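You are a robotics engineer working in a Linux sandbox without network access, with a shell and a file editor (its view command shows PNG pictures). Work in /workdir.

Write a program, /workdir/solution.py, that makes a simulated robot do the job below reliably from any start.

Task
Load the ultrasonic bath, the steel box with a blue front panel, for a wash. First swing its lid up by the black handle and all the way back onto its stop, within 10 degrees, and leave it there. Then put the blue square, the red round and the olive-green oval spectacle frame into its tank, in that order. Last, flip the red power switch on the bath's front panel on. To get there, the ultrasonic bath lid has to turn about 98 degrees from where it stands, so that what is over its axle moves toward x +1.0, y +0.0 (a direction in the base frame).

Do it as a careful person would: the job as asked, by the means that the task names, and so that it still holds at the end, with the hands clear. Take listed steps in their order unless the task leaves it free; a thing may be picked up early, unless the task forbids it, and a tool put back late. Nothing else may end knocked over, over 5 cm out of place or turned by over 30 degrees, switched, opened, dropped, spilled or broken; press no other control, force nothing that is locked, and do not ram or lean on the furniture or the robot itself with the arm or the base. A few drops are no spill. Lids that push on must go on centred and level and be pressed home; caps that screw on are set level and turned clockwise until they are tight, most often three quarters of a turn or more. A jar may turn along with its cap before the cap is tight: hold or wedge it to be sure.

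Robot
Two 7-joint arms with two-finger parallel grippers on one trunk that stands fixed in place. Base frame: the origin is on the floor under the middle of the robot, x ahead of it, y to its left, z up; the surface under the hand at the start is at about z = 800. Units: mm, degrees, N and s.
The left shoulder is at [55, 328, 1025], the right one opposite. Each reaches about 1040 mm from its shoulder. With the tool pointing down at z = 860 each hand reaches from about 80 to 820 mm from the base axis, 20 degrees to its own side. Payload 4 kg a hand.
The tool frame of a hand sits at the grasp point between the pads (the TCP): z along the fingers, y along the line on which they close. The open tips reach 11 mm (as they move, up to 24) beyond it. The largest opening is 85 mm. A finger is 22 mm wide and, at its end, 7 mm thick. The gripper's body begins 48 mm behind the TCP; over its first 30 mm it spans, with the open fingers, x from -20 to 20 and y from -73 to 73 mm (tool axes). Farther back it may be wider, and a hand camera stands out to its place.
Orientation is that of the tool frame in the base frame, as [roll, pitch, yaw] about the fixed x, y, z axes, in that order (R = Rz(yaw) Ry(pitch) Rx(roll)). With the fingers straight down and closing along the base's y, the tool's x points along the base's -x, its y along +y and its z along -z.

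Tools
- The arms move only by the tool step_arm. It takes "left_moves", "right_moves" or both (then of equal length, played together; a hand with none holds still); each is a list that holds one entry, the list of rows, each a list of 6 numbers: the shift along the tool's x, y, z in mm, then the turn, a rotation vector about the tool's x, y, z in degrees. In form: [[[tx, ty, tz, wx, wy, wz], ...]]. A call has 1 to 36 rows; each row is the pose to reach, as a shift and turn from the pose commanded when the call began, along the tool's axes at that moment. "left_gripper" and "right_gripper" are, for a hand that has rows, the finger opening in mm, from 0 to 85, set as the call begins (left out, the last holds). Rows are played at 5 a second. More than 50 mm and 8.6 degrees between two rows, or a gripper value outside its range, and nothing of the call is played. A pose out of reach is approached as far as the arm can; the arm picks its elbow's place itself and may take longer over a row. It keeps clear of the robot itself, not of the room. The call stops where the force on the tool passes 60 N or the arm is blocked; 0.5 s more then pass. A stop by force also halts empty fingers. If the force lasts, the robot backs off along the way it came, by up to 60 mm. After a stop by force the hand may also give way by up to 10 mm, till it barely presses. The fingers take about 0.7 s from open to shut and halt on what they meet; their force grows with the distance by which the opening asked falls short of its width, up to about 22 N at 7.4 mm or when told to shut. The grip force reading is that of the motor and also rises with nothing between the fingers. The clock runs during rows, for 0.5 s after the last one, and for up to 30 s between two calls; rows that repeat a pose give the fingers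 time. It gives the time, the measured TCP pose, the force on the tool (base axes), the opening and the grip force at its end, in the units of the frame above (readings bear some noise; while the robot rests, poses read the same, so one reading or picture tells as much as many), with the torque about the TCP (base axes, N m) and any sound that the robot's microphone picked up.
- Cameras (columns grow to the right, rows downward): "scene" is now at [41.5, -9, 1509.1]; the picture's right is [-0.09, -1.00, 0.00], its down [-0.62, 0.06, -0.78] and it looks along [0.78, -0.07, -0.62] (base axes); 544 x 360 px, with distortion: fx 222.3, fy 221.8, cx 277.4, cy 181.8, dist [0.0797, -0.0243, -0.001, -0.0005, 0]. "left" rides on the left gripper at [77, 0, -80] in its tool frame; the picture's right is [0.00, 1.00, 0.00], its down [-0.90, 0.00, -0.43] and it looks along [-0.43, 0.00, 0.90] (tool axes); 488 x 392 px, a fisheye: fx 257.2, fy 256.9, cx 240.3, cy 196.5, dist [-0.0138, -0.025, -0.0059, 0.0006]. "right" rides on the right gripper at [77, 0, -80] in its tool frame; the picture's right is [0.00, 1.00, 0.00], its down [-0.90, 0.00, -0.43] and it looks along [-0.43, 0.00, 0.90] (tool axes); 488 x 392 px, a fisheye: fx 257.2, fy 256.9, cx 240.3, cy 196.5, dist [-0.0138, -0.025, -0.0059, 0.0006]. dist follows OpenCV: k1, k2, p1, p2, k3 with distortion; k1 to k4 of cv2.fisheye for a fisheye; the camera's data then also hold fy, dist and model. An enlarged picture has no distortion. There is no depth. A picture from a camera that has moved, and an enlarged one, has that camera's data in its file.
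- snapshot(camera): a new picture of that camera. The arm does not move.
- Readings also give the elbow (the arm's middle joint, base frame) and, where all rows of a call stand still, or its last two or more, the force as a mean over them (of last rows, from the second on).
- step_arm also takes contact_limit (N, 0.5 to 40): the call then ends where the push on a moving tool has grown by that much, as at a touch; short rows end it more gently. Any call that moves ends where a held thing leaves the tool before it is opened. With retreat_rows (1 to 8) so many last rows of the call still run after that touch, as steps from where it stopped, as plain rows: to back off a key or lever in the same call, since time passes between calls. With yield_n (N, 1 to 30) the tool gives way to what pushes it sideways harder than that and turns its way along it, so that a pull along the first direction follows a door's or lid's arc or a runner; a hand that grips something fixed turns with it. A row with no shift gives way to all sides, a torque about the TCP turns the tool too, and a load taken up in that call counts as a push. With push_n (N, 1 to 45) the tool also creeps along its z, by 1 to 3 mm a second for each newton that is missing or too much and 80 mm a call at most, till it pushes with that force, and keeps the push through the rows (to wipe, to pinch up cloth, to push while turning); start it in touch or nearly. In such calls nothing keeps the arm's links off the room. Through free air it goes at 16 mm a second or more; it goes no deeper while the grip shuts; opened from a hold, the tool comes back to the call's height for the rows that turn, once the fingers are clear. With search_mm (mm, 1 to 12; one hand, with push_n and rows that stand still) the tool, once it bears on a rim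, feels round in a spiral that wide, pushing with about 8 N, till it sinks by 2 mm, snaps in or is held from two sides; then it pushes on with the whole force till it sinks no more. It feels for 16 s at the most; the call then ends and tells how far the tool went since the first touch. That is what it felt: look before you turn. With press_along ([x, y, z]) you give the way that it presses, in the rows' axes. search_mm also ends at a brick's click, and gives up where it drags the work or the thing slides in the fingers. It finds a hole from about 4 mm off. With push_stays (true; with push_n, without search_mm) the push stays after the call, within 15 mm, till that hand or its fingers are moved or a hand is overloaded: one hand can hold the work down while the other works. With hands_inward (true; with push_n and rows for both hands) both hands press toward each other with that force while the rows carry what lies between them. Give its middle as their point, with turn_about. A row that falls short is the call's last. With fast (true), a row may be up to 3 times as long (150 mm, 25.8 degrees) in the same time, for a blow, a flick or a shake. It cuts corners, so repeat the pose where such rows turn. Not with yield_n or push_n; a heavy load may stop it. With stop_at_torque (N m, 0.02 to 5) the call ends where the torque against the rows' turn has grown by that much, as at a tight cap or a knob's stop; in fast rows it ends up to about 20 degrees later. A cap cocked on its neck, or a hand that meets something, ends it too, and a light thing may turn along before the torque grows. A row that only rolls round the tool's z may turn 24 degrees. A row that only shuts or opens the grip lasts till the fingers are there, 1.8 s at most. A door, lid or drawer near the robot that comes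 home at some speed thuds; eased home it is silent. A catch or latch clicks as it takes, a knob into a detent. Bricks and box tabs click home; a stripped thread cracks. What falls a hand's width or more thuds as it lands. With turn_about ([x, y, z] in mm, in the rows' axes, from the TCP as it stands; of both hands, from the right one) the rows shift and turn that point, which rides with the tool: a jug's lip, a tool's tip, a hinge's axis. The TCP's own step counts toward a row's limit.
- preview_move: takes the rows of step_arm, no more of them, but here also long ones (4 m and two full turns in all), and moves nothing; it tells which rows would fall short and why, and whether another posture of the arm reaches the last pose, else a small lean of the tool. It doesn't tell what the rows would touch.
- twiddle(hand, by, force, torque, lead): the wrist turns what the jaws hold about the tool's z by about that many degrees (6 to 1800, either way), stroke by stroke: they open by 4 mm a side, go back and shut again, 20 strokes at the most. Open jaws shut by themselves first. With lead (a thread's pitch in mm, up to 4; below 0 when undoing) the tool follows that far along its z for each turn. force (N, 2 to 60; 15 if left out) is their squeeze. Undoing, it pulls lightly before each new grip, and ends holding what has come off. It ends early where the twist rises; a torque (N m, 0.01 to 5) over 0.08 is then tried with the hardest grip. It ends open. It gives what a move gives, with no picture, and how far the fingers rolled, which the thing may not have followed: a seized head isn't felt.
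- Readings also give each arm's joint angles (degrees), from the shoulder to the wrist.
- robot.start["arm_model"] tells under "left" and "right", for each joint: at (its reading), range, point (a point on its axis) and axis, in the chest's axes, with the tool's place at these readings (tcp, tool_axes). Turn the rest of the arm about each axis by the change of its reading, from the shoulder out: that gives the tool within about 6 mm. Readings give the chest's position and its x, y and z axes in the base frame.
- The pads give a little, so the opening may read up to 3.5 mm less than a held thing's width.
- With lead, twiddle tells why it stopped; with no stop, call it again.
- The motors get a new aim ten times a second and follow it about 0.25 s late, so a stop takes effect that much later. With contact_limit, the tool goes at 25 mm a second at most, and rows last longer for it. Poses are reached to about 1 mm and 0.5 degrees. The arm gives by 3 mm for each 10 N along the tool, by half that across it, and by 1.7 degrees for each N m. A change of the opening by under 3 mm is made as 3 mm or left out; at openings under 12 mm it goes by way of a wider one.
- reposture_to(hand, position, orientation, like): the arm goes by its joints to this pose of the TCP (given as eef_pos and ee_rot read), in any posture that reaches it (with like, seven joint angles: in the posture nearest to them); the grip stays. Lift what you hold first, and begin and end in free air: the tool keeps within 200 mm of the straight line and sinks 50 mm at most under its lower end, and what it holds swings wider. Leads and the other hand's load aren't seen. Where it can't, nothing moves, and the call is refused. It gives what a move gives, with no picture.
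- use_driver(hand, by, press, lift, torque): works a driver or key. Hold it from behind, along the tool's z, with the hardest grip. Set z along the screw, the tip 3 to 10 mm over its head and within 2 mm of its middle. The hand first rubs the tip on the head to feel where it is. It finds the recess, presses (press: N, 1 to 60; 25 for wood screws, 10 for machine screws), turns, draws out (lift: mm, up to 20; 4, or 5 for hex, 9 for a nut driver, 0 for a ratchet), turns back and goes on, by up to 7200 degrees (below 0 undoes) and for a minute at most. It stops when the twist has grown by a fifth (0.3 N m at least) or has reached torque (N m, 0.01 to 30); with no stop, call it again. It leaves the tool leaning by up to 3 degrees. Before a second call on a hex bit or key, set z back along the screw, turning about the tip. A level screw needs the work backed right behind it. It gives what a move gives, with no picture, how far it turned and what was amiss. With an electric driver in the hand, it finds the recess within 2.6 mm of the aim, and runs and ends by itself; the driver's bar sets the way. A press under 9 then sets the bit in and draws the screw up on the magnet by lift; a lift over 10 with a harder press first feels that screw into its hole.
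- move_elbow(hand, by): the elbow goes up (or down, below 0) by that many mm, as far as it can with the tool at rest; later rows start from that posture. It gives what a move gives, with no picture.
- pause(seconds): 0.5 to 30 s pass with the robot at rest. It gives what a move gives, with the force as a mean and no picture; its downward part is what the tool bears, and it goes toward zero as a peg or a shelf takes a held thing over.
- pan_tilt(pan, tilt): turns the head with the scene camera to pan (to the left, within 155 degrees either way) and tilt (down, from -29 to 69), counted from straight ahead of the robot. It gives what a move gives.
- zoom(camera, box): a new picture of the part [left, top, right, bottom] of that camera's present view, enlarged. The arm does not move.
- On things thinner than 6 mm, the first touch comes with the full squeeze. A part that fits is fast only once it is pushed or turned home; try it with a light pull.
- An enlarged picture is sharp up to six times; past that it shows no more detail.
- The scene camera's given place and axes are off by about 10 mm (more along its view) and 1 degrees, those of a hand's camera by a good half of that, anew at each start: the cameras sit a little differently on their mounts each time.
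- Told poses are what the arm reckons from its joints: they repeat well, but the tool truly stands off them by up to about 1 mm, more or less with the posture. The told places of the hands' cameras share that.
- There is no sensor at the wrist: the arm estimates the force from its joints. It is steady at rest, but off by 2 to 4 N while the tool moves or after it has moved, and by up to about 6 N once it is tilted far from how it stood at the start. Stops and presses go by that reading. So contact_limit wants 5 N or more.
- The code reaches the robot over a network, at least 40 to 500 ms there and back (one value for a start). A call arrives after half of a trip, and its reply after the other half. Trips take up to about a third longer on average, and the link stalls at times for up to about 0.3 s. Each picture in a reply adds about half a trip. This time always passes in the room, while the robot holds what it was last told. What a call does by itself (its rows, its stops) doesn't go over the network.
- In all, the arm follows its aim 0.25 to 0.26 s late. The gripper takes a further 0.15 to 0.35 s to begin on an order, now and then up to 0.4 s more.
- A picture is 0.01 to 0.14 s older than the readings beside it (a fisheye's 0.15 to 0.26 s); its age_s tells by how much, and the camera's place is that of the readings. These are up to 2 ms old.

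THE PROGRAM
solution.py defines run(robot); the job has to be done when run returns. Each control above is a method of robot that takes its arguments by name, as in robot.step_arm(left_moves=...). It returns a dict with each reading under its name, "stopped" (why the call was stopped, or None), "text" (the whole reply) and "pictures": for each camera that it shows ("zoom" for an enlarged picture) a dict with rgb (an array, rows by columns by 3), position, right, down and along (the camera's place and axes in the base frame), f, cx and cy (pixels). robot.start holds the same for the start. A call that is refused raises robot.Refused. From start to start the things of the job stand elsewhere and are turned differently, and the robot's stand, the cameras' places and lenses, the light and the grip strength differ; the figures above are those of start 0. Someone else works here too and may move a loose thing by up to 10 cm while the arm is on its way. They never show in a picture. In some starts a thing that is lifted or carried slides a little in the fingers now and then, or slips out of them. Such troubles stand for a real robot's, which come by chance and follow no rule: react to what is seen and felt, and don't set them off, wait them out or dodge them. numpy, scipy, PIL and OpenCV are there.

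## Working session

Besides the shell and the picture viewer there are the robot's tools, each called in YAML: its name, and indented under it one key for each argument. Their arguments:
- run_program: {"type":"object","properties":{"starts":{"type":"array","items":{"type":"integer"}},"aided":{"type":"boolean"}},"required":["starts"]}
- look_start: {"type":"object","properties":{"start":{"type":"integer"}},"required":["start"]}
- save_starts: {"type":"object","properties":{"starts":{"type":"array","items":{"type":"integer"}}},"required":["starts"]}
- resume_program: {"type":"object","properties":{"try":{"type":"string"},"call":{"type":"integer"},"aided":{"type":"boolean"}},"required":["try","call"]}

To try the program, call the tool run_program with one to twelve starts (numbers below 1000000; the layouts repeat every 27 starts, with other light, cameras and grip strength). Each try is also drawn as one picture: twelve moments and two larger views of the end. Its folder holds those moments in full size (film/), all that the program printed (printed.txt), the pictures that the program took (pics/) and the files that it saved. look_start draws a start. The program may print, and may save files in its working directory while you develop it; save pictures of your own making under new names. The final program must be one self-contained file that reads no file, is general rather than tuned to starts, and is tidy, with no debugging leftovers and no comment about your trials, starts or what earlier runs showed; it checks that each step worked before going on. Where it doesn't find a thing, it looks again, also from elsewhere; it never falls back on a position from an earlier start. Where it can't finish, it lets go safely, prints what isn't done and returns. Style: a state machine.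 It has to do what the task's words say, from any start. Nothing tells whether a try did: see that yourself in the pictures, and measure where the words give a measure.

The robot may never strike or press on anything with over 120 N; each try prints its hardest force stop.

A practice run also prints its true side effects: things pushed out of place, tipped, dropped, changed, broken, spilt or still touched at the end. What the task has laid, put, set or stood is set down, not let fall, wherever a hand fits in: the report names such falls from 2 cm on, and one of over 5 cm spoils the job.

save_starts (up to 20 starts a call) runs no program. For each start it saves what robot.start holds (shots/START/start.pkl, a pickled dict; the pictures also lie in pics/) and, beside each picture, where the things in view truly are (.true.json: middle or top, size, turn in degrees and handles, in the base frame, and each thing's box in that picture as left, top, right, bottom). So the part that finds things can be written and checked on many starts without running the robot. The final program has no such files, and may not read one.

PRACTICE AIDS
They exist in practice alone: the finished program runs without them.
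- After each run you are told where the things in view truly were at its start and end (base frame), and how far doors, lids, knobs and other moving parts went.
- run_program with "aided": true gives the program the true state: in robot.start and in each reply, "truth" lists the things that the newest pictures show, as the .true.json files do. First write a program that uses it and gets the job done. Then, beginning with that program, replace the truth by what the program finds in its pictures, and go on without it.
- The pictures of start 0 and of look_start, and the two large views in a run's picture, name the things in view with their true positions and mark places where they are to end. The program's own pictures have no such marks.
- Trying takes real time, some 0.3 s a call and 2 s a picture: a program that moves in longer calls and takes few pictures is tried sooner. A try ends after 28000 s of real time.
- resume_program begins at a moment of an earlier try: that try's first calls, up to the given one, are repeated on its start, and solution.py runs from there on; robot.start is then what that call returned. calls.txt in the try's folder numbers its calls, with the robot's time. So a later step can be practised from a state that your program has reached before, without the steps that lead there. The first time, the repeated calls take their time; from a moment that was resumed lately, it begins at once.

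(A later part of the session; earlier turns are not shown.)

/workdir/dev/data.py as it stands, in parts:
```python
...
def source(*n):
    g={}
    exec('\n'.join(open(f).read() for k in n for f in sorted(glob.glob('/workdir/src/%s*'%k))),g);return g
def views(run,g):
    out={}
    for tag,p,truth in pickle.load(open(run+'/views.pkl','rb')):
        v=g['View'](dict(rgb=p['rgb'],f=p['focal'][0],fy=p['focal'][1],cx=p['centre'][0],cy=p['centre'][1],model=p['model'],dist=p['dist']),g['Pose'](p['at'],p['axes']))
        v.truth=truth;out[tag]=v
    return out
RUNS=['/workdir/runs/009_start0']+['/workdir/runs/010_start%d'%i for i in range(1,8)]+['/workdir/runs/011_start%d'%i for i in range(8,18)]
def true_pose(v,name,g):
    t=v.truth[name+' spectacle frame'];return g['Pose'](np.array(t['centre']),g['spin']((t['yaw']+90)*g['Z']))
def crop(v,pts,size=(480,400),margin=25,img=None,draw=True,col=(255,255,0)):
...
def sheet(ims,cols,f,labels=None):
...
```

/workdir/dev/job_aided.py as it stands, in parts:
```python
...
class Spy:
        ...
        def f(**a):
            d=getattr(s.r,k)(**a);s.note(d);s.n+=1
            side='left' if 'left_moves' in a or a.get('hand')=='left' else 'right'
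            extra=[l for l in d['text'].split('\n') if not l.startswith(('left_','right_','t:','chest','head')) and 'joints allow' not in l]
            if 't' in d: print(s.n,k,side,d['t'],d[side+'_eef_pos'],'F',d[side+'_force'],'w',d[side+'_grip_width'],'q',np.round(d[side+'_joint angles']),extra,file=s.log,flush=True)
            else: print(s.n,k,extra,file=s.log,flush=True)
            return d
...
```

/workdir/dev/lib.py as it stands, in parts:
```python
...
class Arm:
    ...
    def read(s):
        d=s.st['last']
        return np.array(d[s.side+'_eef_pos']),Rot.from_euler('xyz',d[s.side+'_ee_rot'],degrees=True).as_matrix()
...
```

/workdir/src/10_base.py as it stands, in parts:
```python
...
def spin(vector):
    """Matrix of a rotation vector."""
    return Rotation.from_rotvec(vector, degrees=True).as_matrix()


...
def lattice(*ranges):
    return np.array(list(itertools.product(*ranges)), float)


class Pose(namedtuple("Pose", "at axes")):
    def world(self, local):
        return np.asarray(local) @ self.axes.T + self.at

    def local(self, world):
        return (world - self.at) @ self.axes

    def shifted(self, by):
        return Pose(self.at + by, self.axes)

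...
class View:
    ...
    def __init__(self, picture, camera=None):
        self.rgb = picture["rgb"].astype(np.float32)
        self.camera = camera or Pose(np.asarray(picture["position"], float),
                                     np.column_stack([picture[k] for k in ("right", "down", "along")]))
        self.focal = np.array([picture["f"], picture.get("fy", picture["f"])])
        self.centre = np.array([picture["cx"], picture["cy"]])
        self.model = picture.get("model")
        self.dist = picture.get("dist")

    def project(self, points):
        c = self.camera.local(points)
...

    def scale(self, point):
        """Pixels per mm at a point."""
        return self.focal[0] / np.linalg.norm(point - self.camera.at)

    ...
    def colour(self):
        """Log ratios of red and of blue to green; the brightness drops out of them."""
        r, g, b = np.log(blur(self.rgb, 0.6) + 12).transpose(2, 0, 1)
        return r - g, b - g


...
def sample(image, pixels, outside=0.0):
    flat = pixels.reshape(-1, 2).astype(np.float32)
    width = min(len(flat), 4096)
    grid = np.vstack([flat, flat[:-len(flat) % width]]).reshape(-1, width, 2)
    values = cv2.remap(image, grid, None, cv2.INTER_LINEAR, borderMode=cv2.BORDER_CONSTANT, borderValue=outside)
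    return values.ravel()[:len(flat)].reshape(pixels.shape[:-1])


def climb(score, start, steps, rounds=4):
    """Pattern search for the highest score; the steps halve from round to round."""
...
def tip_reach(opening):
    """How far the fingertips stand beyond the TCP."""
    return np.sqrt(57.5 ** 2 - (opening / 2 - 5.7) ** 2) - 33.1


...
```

View /workdir/pics/m1.png

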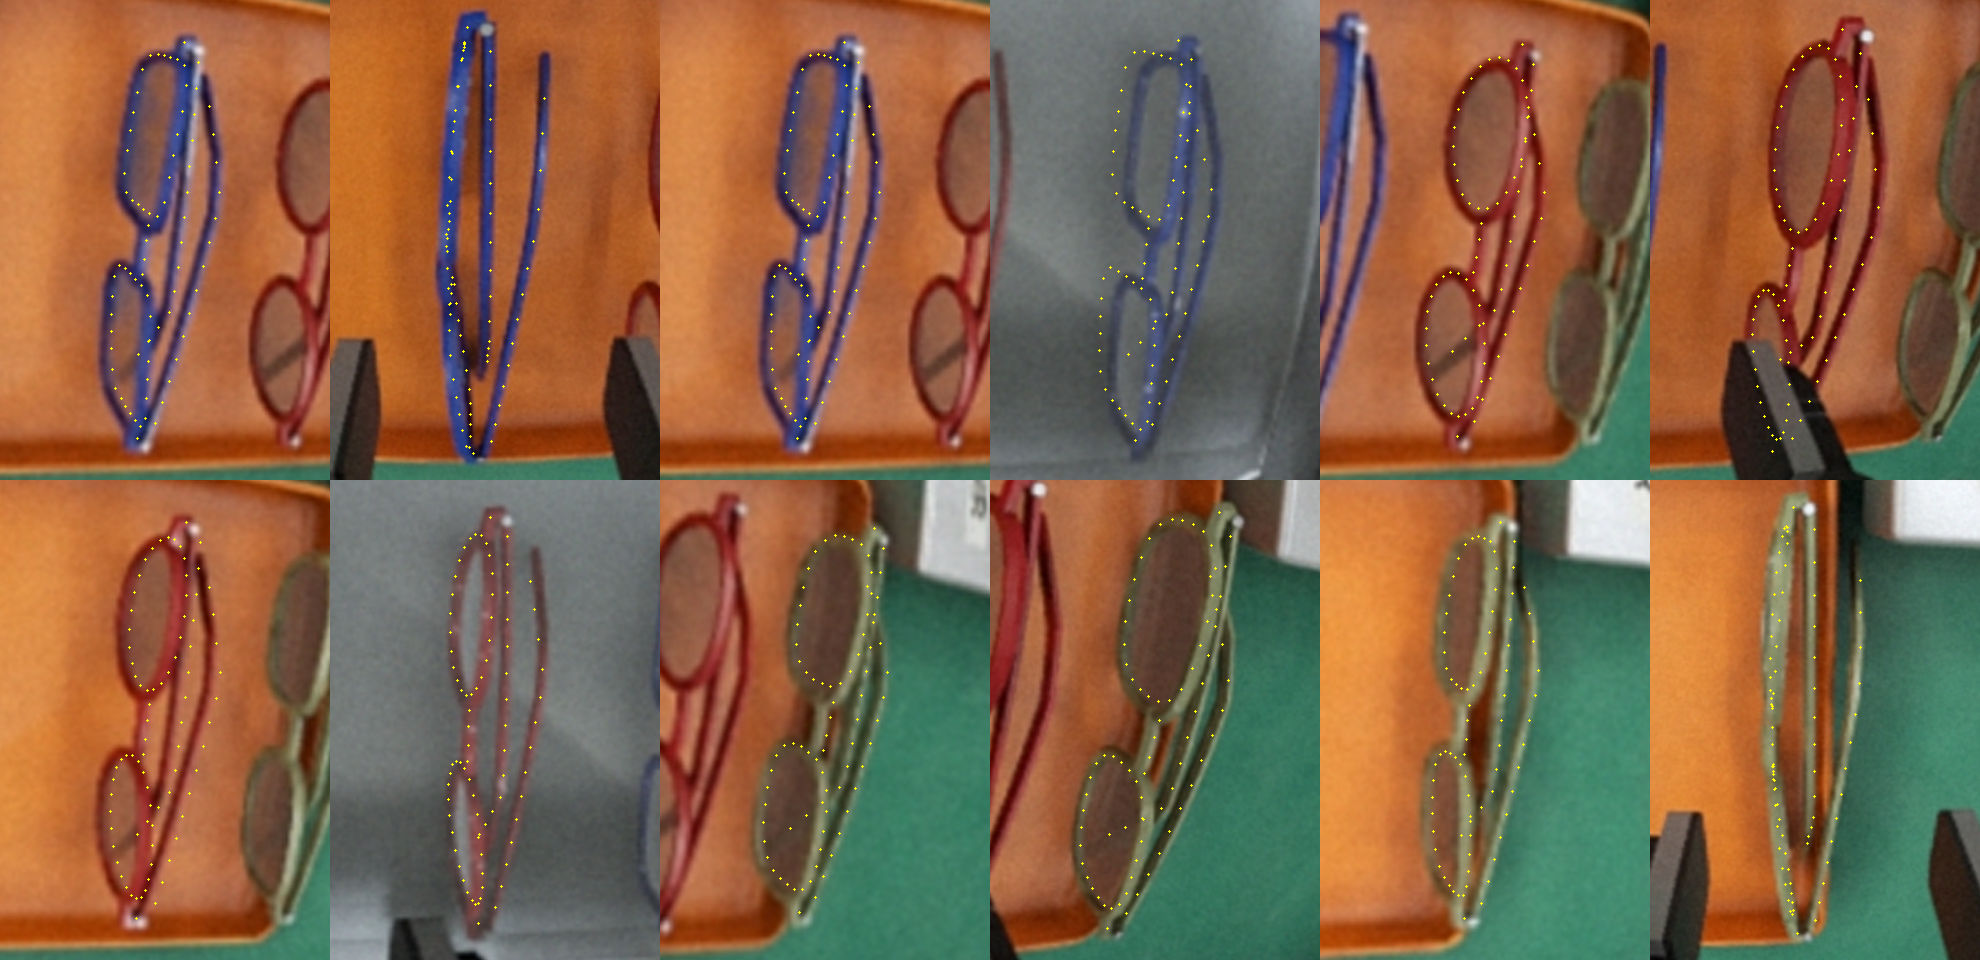

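```bash
cd /workdir/dev && cat > t2.py <<'E'
from data import *
g=source(10,20,30);F=[g['Spectacles']("square", 43, 5), g['Spectacles']("round", 47, 2), g['Spectacles']("oval", 40, 2.7)]
S=420
def plot(im,a,b,col):
    x=((a+1.2)/3.0*S).astype(int);y=((1.4-b)/2.8*S).astype(int);k=(x>=0)&(x<S)&(y>=0)&(y<S);im[y[k],x[k]]=col
def base():
    im=np.full((S,S,3),255,np.uint8)
    for t in np.arange(-1,1.9,.5):
        x=int((t+1.2)/3*S);y=int((1.4-t)/2.8*S);im[:,x]=200 if t else 0
        if 0<=y<S: im[y]=200 if t else 0
    return im
ims={k:base() for k in('hover','side','tank','held2')};bg=base();bg2=base()
for r in RUNS:
    V=views(r,g)
    for m,col in zip(F,((0,0,255),(255,0,0),(110,130,0))):
        for k in ims:
            v=V.get(k+' '+m.name)
            if v is None: continue
            P=true_pose(v,m.name,g).world(m.front[m.front[:,2]>8]);P=P[:len(P)//2] if k=='held2' else P
            uv=v.project(P);a,b=v.colour();plot(ims[k],g['sample'](a,uv),g['sample'](b,uv),col)
    v=V['side oval'];a,b=v.colour();k=v.rgb.max(2)>45;k&=np.random.rand(*k.shape)<.05;plot(bg,a[k],b[k],v.rgb[k])
    v=V['zoom square'];a,b=v.colour();k=v.rgb.max(2)>45;k&=np.random.rand(*k.shape)<.05;plot(bg2,a[k],b[k],v.rgb[k])
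sheet(list(ims.values())+[bg,bg2],3,'/workdir/pics/m1.png',list(ims)+['bg','zoom'])
E
python3 t2.py
```

```text
Traceback (most recent call last):
  File "/workdir/dev/t2.py", line 21, in <module>
    v=V['side oval'];a,b=v.colour();k=v.rgb.max(2)>45;k&=np.random.rand(*k.shape)<.05;plot(bg,a[k],b[k],v.rgb[k])
                                                                                      ~~~~^^^^^^^^^^^^^^^^^^^^^^^
  File "/workdir/dev/t2.py", line 5, in plot
    x=((a+1.2)/3.0*S).astype(int);y=((1.4-b)/2.8*S).astype(int);k=(x>=0)&(x<S)&(y>=0)&(y<S);im[y[k],x[k]]=col
                                                                                            ~~^^^^^^^^^^^
ValueError: shape mismatch: value array of shape (7617,3) could not be broadcast to indexing result of shape (7585,3)
```

View /workdir/pics/m1.png

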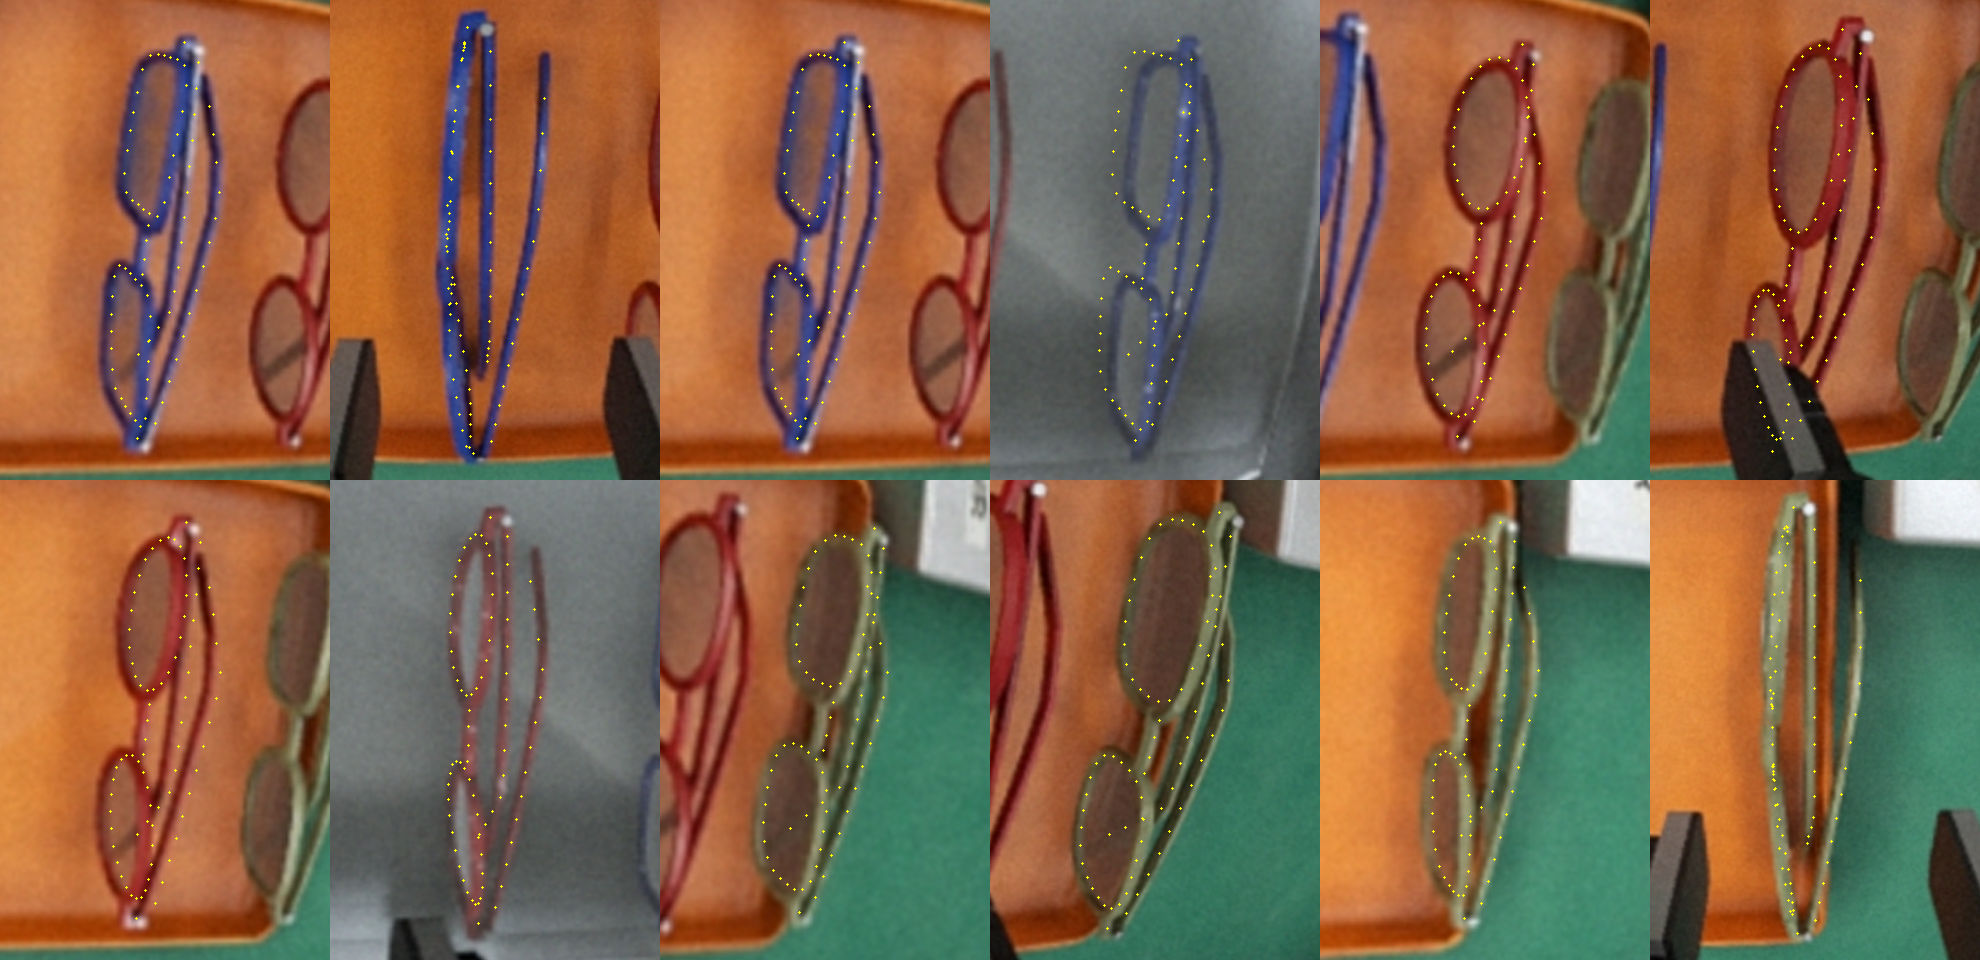

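```bash
cd /workdir/dev && sed -i 's/im\[y\[k\],x\[k\]\]=col$/im[y[k],x[k]]=col[k] if np.ndim(col)>1 else col/' t2.py && python3 t2.py && cp ../pics/m1.png ../pics/m2.png
```

```text
(no output)
```

View /workdir/pics/m2.png

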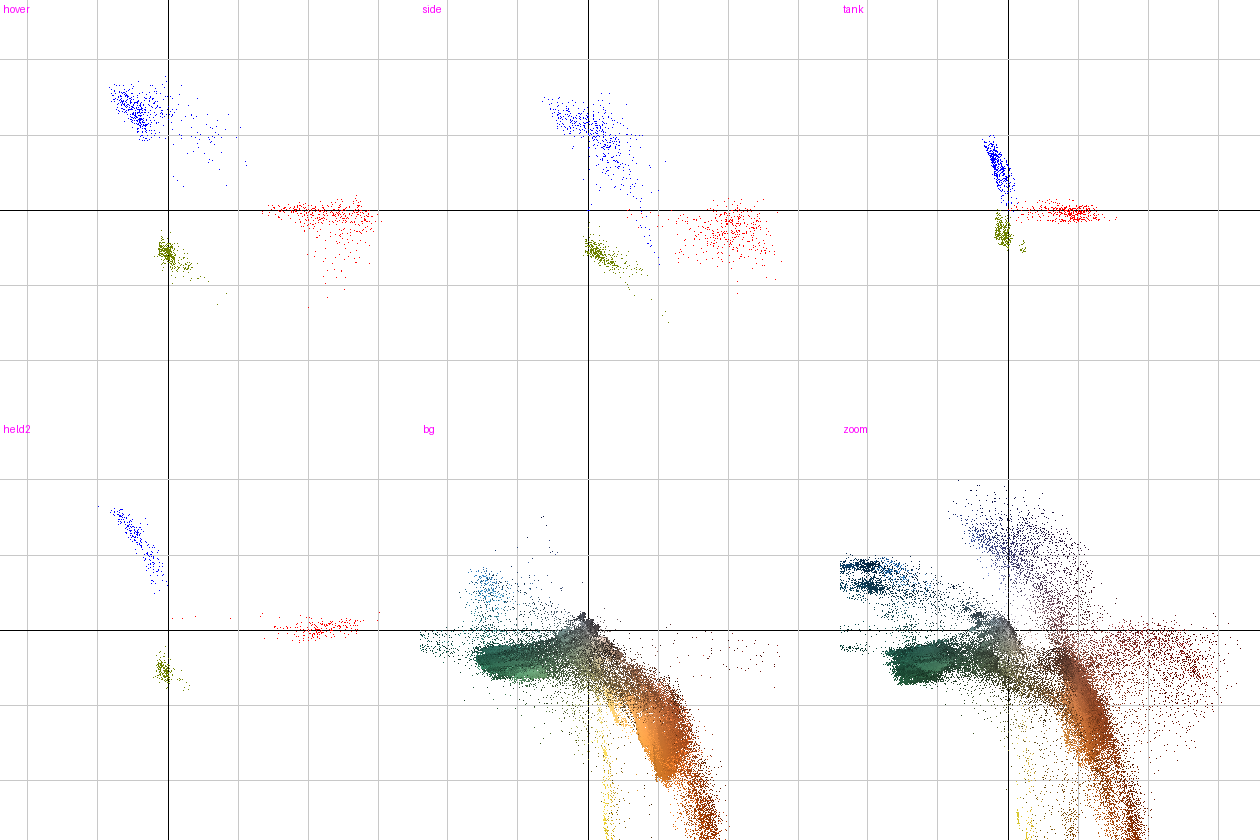

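```bash
cd /workdir/dev && cat > t3.py <<'E'
from data import *
g=source(10,20,30);F=[g['Spectacles']("square", 43, 5), g['Spectacles']("round", 47, 2), g['Spectacles']("oval", 40, 2.7)]
ramp,blur=g['ramp'],g['blur']
def blue(r,b): return ramp(b+0.5*np.minimum(r,0)-0.6*np.maximum(r-0.1,0),0.08,0.22)
def red(r,b): return ramp(r-np.maximum(-1.7*b,3*b),0.12,0.4)
def olive(r,b):
    steep=np.hypot(*np.gradient(blur(r,0.8)))
    return ramp(np.abs(r-0.03+0.3*(b+0.3)),0.3,0.15)*ramp(b,-0.09,-0.19)*ramp(b,-0.7,-0.55)*ramp(steep,0.2,0.1)
def mask(v,f,scale):
    m=f(*v.colour())*ramp(v.rgb.max(2),22,40)
    k=int(16*scale)|1
    return cv2.morphologyEx(m,cv2.MORPH_TOPHAT,cv2.getStructuringElement(cv2.MORPH_ELLIPSE,(k,k)))
ims=[];lab=[]
for r in [RUNS[int(i)] for i in sys.argv[1:]]:
    V=views(r,g)
    for tag in('zoom square','side square','hover oval','tank oval'):
        v=V[tag];P=true_pose(v,'round' if 'oval' not in tag else 'oval',g)
        s=v.scale(P.at);pts=P.at+g['lattice']((-110,110),(-110,110),(0,))*(1 if tag!='hover oval' else .6)
        if tag=='tank oval':pts=pts+[0,-70,0]
        M=np.dstack([mask(v,red,s),mask(v,olive,s),mask(v,blue,s)])*255
        ims+=[crop(v,pts,(250,250),0,draw=False),crop(v,pts,(250,250),0,img=M,draw=False)];lab+=[r[-7:]+tag,'%.2f'%s]
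sheet(ims,8,'/workdir/pics/m2.png',lab)
E
python3 t3.py 0 2 5 9 13
```

```text
(no output)
```

View /workdir/pics/m2.png

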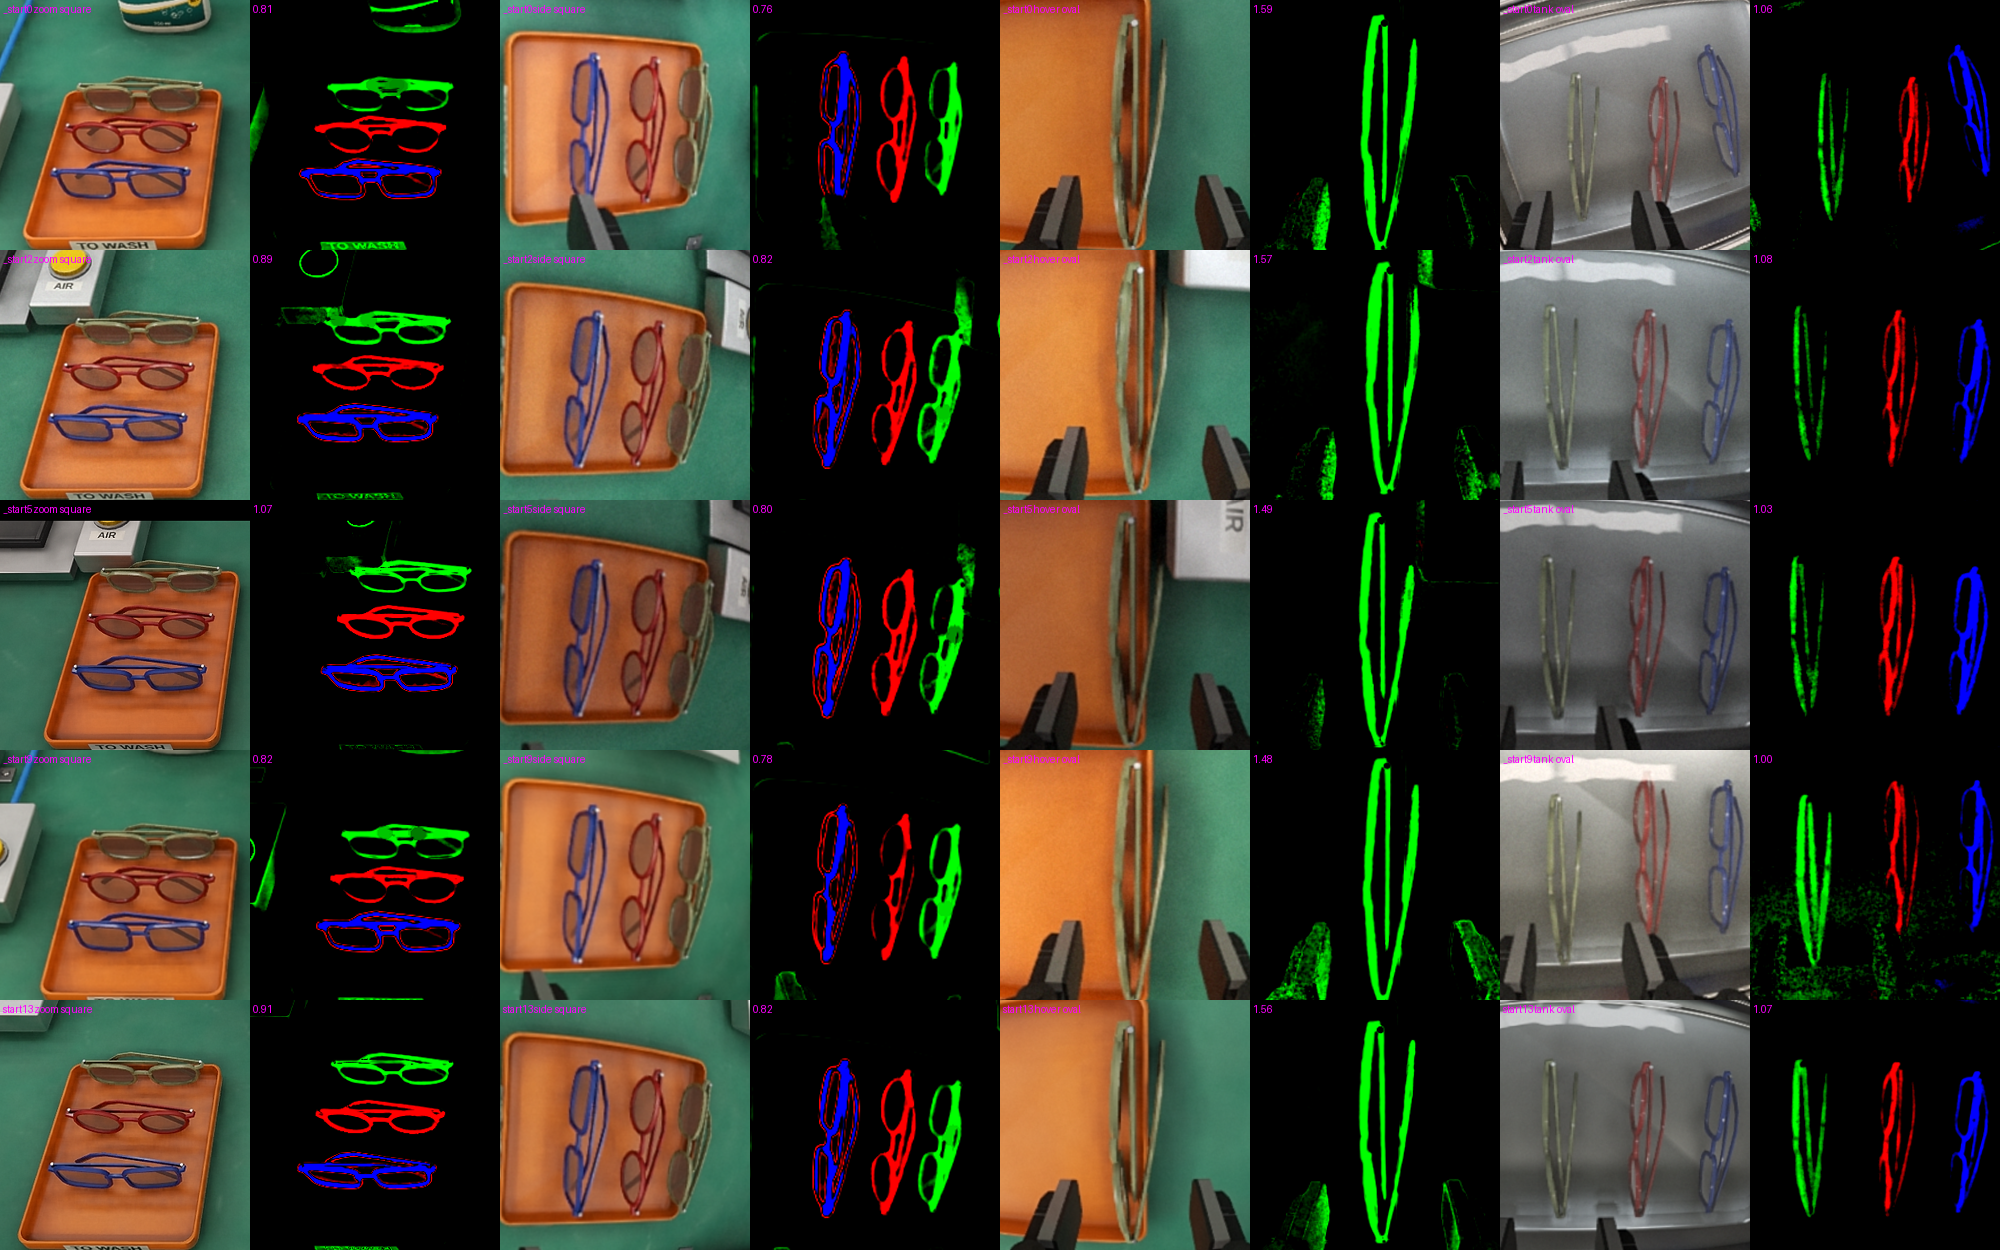

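```bash
cd /workdir && cat > src/30_frames.py <<'E'


# ---------------------------------------------------------------- the spectacle frames
# A frame's own axes: x from the lenses toward the folded temples, y along its width, z up as worn.

WIRE = 2.0              # half the thickness of rims and temples


def steepness(image):
    return np.hypot(*np.gradient(blur(image, 0.8)))


def blueness(red, blue):
    return ramp(blue + 0.5 * np.minimum(red, 0) - 0.6 * np.maximum(red - 0.1, 0), 0, 0.35)


def redness(red, blue):
    beside_blue = cv2.dilate(ramp(blue, 0.08, 0.2), np.ones((5, 5)))
    return ramp(red - np.maximum(-1.6 * blue, 3 * blue), 0.05, 0.6) * (1 - beside_blue)


def oliveness(red, blue):
    """Orange and green blur into olive where they meet; such seams are told by their steepness."""
    return (ramp(blue, -0.03, -0.3) * ramp(blue, -0.7, -0.55) * ramp(steepness(red), 0.2, 0.1)
            * ramp(np.abs(red + 0.3 * blue + 0.06), 0.3, 0.15))


class Spectacles:
    """Colour and wire model of a folded frame."""

    def __init__(self, name, tint, height, squareness):
        self.name, self.tint = name, tint
        t = np.radians(np.arange(0, 361, 15))
        radius = (np.abs(np.cos(t)) ** squareness + np.abs(np.sin(t)) ** squareness) ** (-1 / squareness)
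        rim = np.column_stack([35 + 25.5 * radius * np.cos(t), (height / 2 - WIRE) * radius * np.sin(t)])
        hinge_z = 32 - height / 2
        half = [rim, lattice((0, 6, 12), [hinge_z - 2]), lattice((59, 67), [hinge_z])]
        fronts = [part * [side, 1] for part in half for side in (-1, 1)]
        run = np.linspace(0, 116, 15)
        drop = np.interp(run, [80, 116], [hinge_z, WIRE - height / 2])
        self.wires = [np.column_stack([6 * (part[:, 0] / 65) ** 2 - 4.5, part]) for part in fronts] + [
            np.column_stack([6.5 + 0 * run, 66 - run, drop]), np.column_stack([6.5 + 0.14 * run, run - 66, drop])]
        self.points = np.concatenate(self.wires)
        self.joints = np.cumsum([len(wire) for wire in self.wires])[:-1]

    def mask(self, view, near):
        """How much each pixel looks like a thin part in this frame's colour."""
        size = int(20 * view.scale(near)) | 1
        thin = cv2.morphologyEx(self.tint(*view.colour()), cv2.MORPH_TOPHAT, np.ones((size, size)))
        return ramp(thin, 0.1, 0.65) * ramp(view.rgb.max(2), 20, 35) * view.clear

    def foot(self, pose):
        return pose.world(self.points)[:, 2].min() - WIRE


FRAMES = (Spectacles("blue square frame", blueness, 43, 5),
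          Spectacles("red round frame", redness, 47, 2),
          Spectacles("olive oval frame", oliveness, 40, 2.7))


class Patch:
    """A frame's mask in one view, cut out around a point and scaled to one pixel a mm."""
    RADIUS = 110

    def __init__(self, model, view, mask, middle):
        self.model, self.view, self.scale = model, view, view.scale(middle)
        self.corner = view.project(middle) - self.RADIUS * self.scale
        pixels = self.corner + self.scale * np.mgrid[:2 * self.RADIUS, :2 * self.RADIUS].T
        self.mask, self.clear = sample(mask, pixels), sample(view.clear, pixels)
        self.soft = {sigma: blur(self.mask, sigma) * self.clear for sigma in (3, 1)}

    def _pixels(self, pose):
        return np.clip((self.view.project(pose.world(self.model.points)) - self.corner) / self.scale, -999, 999)

    def drawing(self, pose):
        canvas = np.zeros(self.mask.shape, np.uint8)
        wires = np.split(np.rint(16 * self._pixels(pose)).astype(np.int32), self.model.joints)
        return cv2.polylines(canvas, wires, False, 1, 4, cv2.LINE_8, 4)

    def response(self, pose, sigma):
        """Matched filter of the frame drawn at this pose."""
        drawn = self.drawing(pose)
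        count = cv2.countNonZero(drawn)
        covered, seen = (cv2.mean(image, drawn)[0] * count for image in (self.soft[sigma], self.clear))
        return covered / np.sqrt(seen + 200)

    def likeness(self, pose):
        """From 0 to 1: how well the mask at and around the frame agrees with the drawing."""
        hull = cv2.convexHull(np.rint(self._pixels(pose)).astype(np.int32))
        around = cv2.dilate(cv2.fillConvexPoly(np.zeros_like(self.mask), hull, 1), np.ones((21, 21)))
        drawn = blur(self.drawing(pose).astype(np.float32), 1) * self.clear
        mask = self.soft[1] * around
        expected = max((drawn ** 2).sum(), 300)
        return (drawn * mask).sum() / np.sqrt(expected * max((mask ** 2).sum(), 0.3 * expected))


def refine_frame(patches, pose, sigmas=(3, 1), ground=None):
    """The nearby pose that fits the patches best; with ground, one that rests at about that height."""
    def moved(x):
        return Pose(pose.world(x[:3]), pose.axes @ spin(x[3:]))

    def score(x):
        trial = moved(x)
        lift = 0 if ground is None else patches[0].model.foot(trial) - ground
        return np.mean([patch.response(trial, sigma) for patch in patches]) - np.log1p((lift / 8) ** 2)

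    x, value = np.zeros(6), None
    for sigma in sigmas:
        x, value = climb(score, x, sigma * np.array([1.3, 1.3, 1.3, 1.5, 4, 1.5]), 2)
    return moved(x), value


def streaks(view, mask, middle, reach, count):
    """Places and directions, in the level plane through middle, where the mask shows a frame-sized streak."""
    cell = 3.0
    steps = np.arange(-reach - 70, reach + 71, cell)
    places = middle + lattice(steps, steps, [0]).reshape(len(steps), -1, 3)
    plan = sample(mask, view.project(places))
    x, y = np.mgrid[-32:33, -32:33] * cell
    responses = []
    for yaw in np.radians(range(0, 180, 10)):
        along, across = np.abs(x * np.cos(yaw) + y * np.sin(yaw)), np.abs(y * np.cos(yaw) - x * np.sin(yaw))
        kernel = ramp(along, 75, 55) * ramp(across, 32, 8) - 0.25 * ramp(along, 96, 85) * ramp(across, 55, 45)
        responses.append(cv2.filter2D(plan, -1, kernel * cell ** 2))
    best, turn = np.max(responses, 0), np.argmax(responses, 0)
    best[np.linalg.norm(places - middle, axis=-1) > reach] = 0
    for _ in range(count):
        peak = np.unravel_index(best.argmax(), best.shape)
        if best[peak] < 120:
            return
        yield places[peak], 10.0 * turn[peak]
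        best[np.linalg.norm(places - places[peak], axis=-1) < 45] = 0


def search_frame(model, views, middle, reach):
    """The frame's pose, resting on something at about middle's height, and its likeness in the worst view."""
    masks = [model.mask(view, middle) for view in views]
    found = (None, 0.0)
    for place, yaw in streaks(views[-1], masks[-1], middle + 22 * Z, reach, 3):
        patches = [Patch(model, view, mask, place) for view, mask in zip(views, masks)]
        trials = []
        for flip, roll in lattice((-90, 90), range(0, 360, 20)):
            axes = spin((yaw + flip) * Z) @ spin(roll * Y)
            centred = Pose(place - axes @ model.points.mean(0), axes)
            trials.append(centred.shifted((middle[2] - model.foot(centred)) * Z))
        trials.sort(key=lambda pose: -sum(patch.response(pose, 3) for patch in patches))
        rough = sorted((refine_frame(patches, pose, [3], middle[2]) for pose in trials[:14]), key=lambda r: -r[1])
        pose, _ = max((refine_frame(patches, r[0], [1], middle[2]) for r in rough[:7]), key=lambda r: r[1])
        found = max(found, (pose, min(patch.likeness(pose) for patch in patches)), key=lambda f: f[1])
        if found[1] > 0.8:
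            break
    return found
E
python3 - <<'E'
s=open('/workdir/src/10_base.py').read()
s=s.replace('''        self.dist = picture.get("dist")
''','''        self.dist = picture.get("dist")
        self.clear = np.ones(self.rgb.shape[:2], np.float32)
''')
s=s.replace('''    def scale(self, point):''','''    def hide(self, corners):
        """Marks the pixels behind a convex body as telling nothing."""
        cv2.fillConvexPoly(self.clear, cv2.convexHull(np.rint(self.project(corners)).astype(np.int32)), 0)

    def scale(self, point):''')
s+='''

def finger_blocks(opening):
    """Corners of the pads and of the links behind them, as the hand's camera has them in view."""
    tip, side = tip_reach(opening), opening / 2
    pad = lattice((-12, 12), (side - 0.5, side + 8), (tip + 1, tip - 40))
    link = np.concatenate([lattice((-14, 14), (side - 1, side + 16), [tip - 30]),
                           lattice((-20, 20), (0, 75), [-60]), lattice((-20, 20), [side + 34], [tip - 42])])
    return [block * [1, flip, 1] for block in (pad, link) for flip in (-1, 1)]
'''
open('/workdir/src/10_base.py','w').write(s)
E
cat >> dev/data.py <<'E'
def hide_fingers(v,tag,g):
    k=tag.split()[0]
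    o={'side':48,'over':48,'hover':48,'held':24,'held2':24,'tank':36}.get(k)
    if o is None:return
    M=g['NOMINAL_MOUNT'];ax=v.camera.axes@M.axes.T;T=g['Pose'](v.camera.at-ax@M.at,ax)
    for b in g['finger_blocks'](o+1): v.hide(T.world(b))
SHORT=lambda m:m.name.split()[1]
def err(p,t,g):
    return np.r_[t.local(p.at),g['spin_of'](t.axes.T@p.axes)]
def show(v,m,pose,size=(250,330),img=None):
    return crop(v,pose.world(m.points),size,12,img=img)
E
cat > dev/t4.py <<'E'
from data import *
import time
from multiprocessing import Pool
g=source(10,20,30);F=g['FRAMES']
def one(r):
    cv2.setNumThreads(1)
    V=views(r,g);out=[]
    for t,v in V.items():hide_fingers(v,t,g)
    for m in F:
        n=SHORT(m)
        if 'over '+n not in V:continue
        t=true_pose(V['over '+n],n,g);mid=np.array([*t.at[:2]+np.random.uniform(-60,60,2),802])
        for name,vs in(('zoom',[V['zoom square']]),('hand',[V['side '+n],V['over '+n]])):
            t0=time.process_time();p,q=g['search_frame'](m,vs,mid,150)
            out.append((name,n,r[-7:],q,err(p,t,g) if p else np.zeros(6),time.process_time()-t0))
    return out
if __name__=='__main__':
    R=sum(Pool(4).map(one,RUNS),[])
    for name in('zoom','hand'):
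        for m in F:
            S=[x for x in R if x[0]==name and x[1]==SHORT(m)];E=np.array([x[4] for x in S])
            print(name,m.name,'q min %.2f med %.2f'%(min(x[3] for x in S),np.median([x[3] for x in S])),'med',np.median(E,0),'maxdev',np.abs(E-np.median(E,0)).max(0),'t %.1f'%max(x[5] for x in S))
            for x in S:
                if np.abs(x[4][3:]).max()>12:print('   ',x)
E
cd dev && nproc && time python3 t4.py
```

```text
2
zoom blue square frame q min 0.85 med 0.91 med [-6.97 -0.26 -0.93  0.   -2.    0.  ] maxdev [32.26 17.18  3.17  3.32  2.01  2.62] t 0.2
zoom red round frame q min 0.84 med 0.92 med [-6.03  0.75 -3.54  0.37 -2.    0.  ] maxdev [33.23 18.73  4.49  4.08  2.    1.13] t 0.2
zoom olive oval frame q min 0.82 med 0.90 med [-3.81  1.53 -3.74  0.   -2.    0.  ] maxdev [ 29.66  20.99   9.57 142.13   4.   120.63] t 0.7
    ('zoom', 'oval', '_start0', np.float32(0.82222354), array([ -13.47,    6.13,  -13.31, -124.94,   -0.84, -120.63]), 0.1951570520000001)
    ('zoom', 'oval', '_start2', np.float32(0.8408125), array([  -4.34,    9.06,   -7.89, -142.13,   -0.09, -103.33]), 0.21109051)
    ('zoom', 'oval', 'start14', np.float32(0.82417923), array([ -11.03,    9.28,   -5.28, -135.48,   -0.03,  -92.24]), 0.7195625809999999)
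    ('zoom', 'oval', 'start16', np.float32(0.8342545), array([  -8.02,    0.1 ,  -12.47, -121.81,   -2.77, -117.73]), 0.1936351270000003)
hand blue square frame q min 0.51 med 0.83 med [-1.1   0.54  0.44  0.75 -1.03  0.  ] maxdev [2.5  3.32 6.53 4.5  1.03 1.5 ] t 1.7
hand red round frame q min 0.59 med 0.84 med [-0.99  0.43  0.49  0.37 -2.    0.03] maxdev [1.52 3.1  4.66 2.62 2.   0.82] t 1.7
hand olive oval frame q min 0.69 med 0.89 med [-1.22  0.37 -0.06  1.5  -1.98  0.08] maxdev [ 4.29  4.08  3.23  2.25 11.56  0.71] t 1.4
    ('hand', 'oval', 'start14', np.float32(0.6877828), array([  3.07,   4.2 ,  -0.76,   1.86, -13.54,   0.64]), 1.4408874969999985)
real	0m24.717s
user	0m47.783s
sys	0m0.690s
```

```bash
cd /workdir/dev && cat > t5.py <<'E'
from data import *
from multiprocessing import Pool
g=source(10,20,30);F=g['FRAMES']
def one(r):
    cv2.setNumThreads(1)
    V=views(r,g);out=[];fp=[]
    for t,v in V.items():hide_fingers(v,t,g)
    for m in F:
        n=SHORT(m)
        if 'over '+n not in V:continue
        t=true_pose(V['over '+n],n,g);mid=np.array([*t.at[:2],802]);vs=[V['side '+n],V['over '+n]]
        p,q=g['search_frame'](m,vs,mid,150)
        out.append((q,r[-7:]+n,[show(v,m,p,(200,300),img) for v in vs for img in(None,m.mask(v,p.at))]))
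        for tag in ('zoom oval','over oval','side oval','scene3','sw1','tank oval','handle'):
            if n=='oval' and 'oval' in tag and tag!='tank oval':continue
            p,q=g['search_frame'](m,[V[tag]],mid,400)
            if p:fp.append((q,r[-7:]+n+tag,[show(V[tag],m,p,(200,300),img) for img in(None,m.mask(V[tag],p.at))]))
    return out,fp
if __name__=='__main__':
    A=Pool(2).map(one,RUNS);R=sorted(sum([a[0] for a in A],[]),key=lambda x:x[0]);P=sorted([x for x in sum([a[1] for a in A],[]) if 'tank' not in x[1]],key=lambda x:-x[0])
    print([round(float(x[0]),2) for x in R]);print([(round(float(x[0]),2),x[1]) for x in P[:14]])
    S=R[:5]+P[:5]
    sheet(sum([x[2] for x in S],[]),10,'/workdir/pics/m2.png',sum([['%.2f %s'%x[:2]]*len(x[2]) for x in S],[]))
E
time python3 t5.py
```

```text
[0.51, 0.6, 0.63, 0.66, 0.68, 0.69, 0.71, 0.72, 0.79, 0.81, 0.81, 0.81, 0.81, 0.81, 0.82, 0.82, 0.82, 0.83, 0.83, 0.83, 0.83, 0.83, 0.83, 0.85, 0.85, 0.85, 0.85, 0.85, 0.86, 0.86, 0.86, 0.86, 0.86, 0.86, 0.87, 0.88, 0.88, 0.88, 0.88, 0.88, 0.89, 0.89, 0.89, 0.89, 0.9, 0.9, 0.9, 0.9, 0.9, 0.91, 0.91, 0.91, 0.92, 0.92]
[(0.94, '_start1ovalsw1'), (0.85, 'start11roundside oval'), (0.84, 'start12roundsw1'), (0.83, 'start17roundsw1'), (0.83, '_start0roundzoom oval'), (0.83, 'start12ovalsw1'), (0.83, 'start14roundover oval'), (0.81, '_start4roundsw1'), (0.81, '_start4ovalscene3'), (0.81, '_start6roundsw1'), (0.81, '_start3roundsw1'), (0.79, '_start6ovalsw1'), (0.79, 'start12roundover oval'), (0.79, '_start9roundside oval')]
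real	1m38.089s
user	3m8.792s
sys	0m1.021s
```

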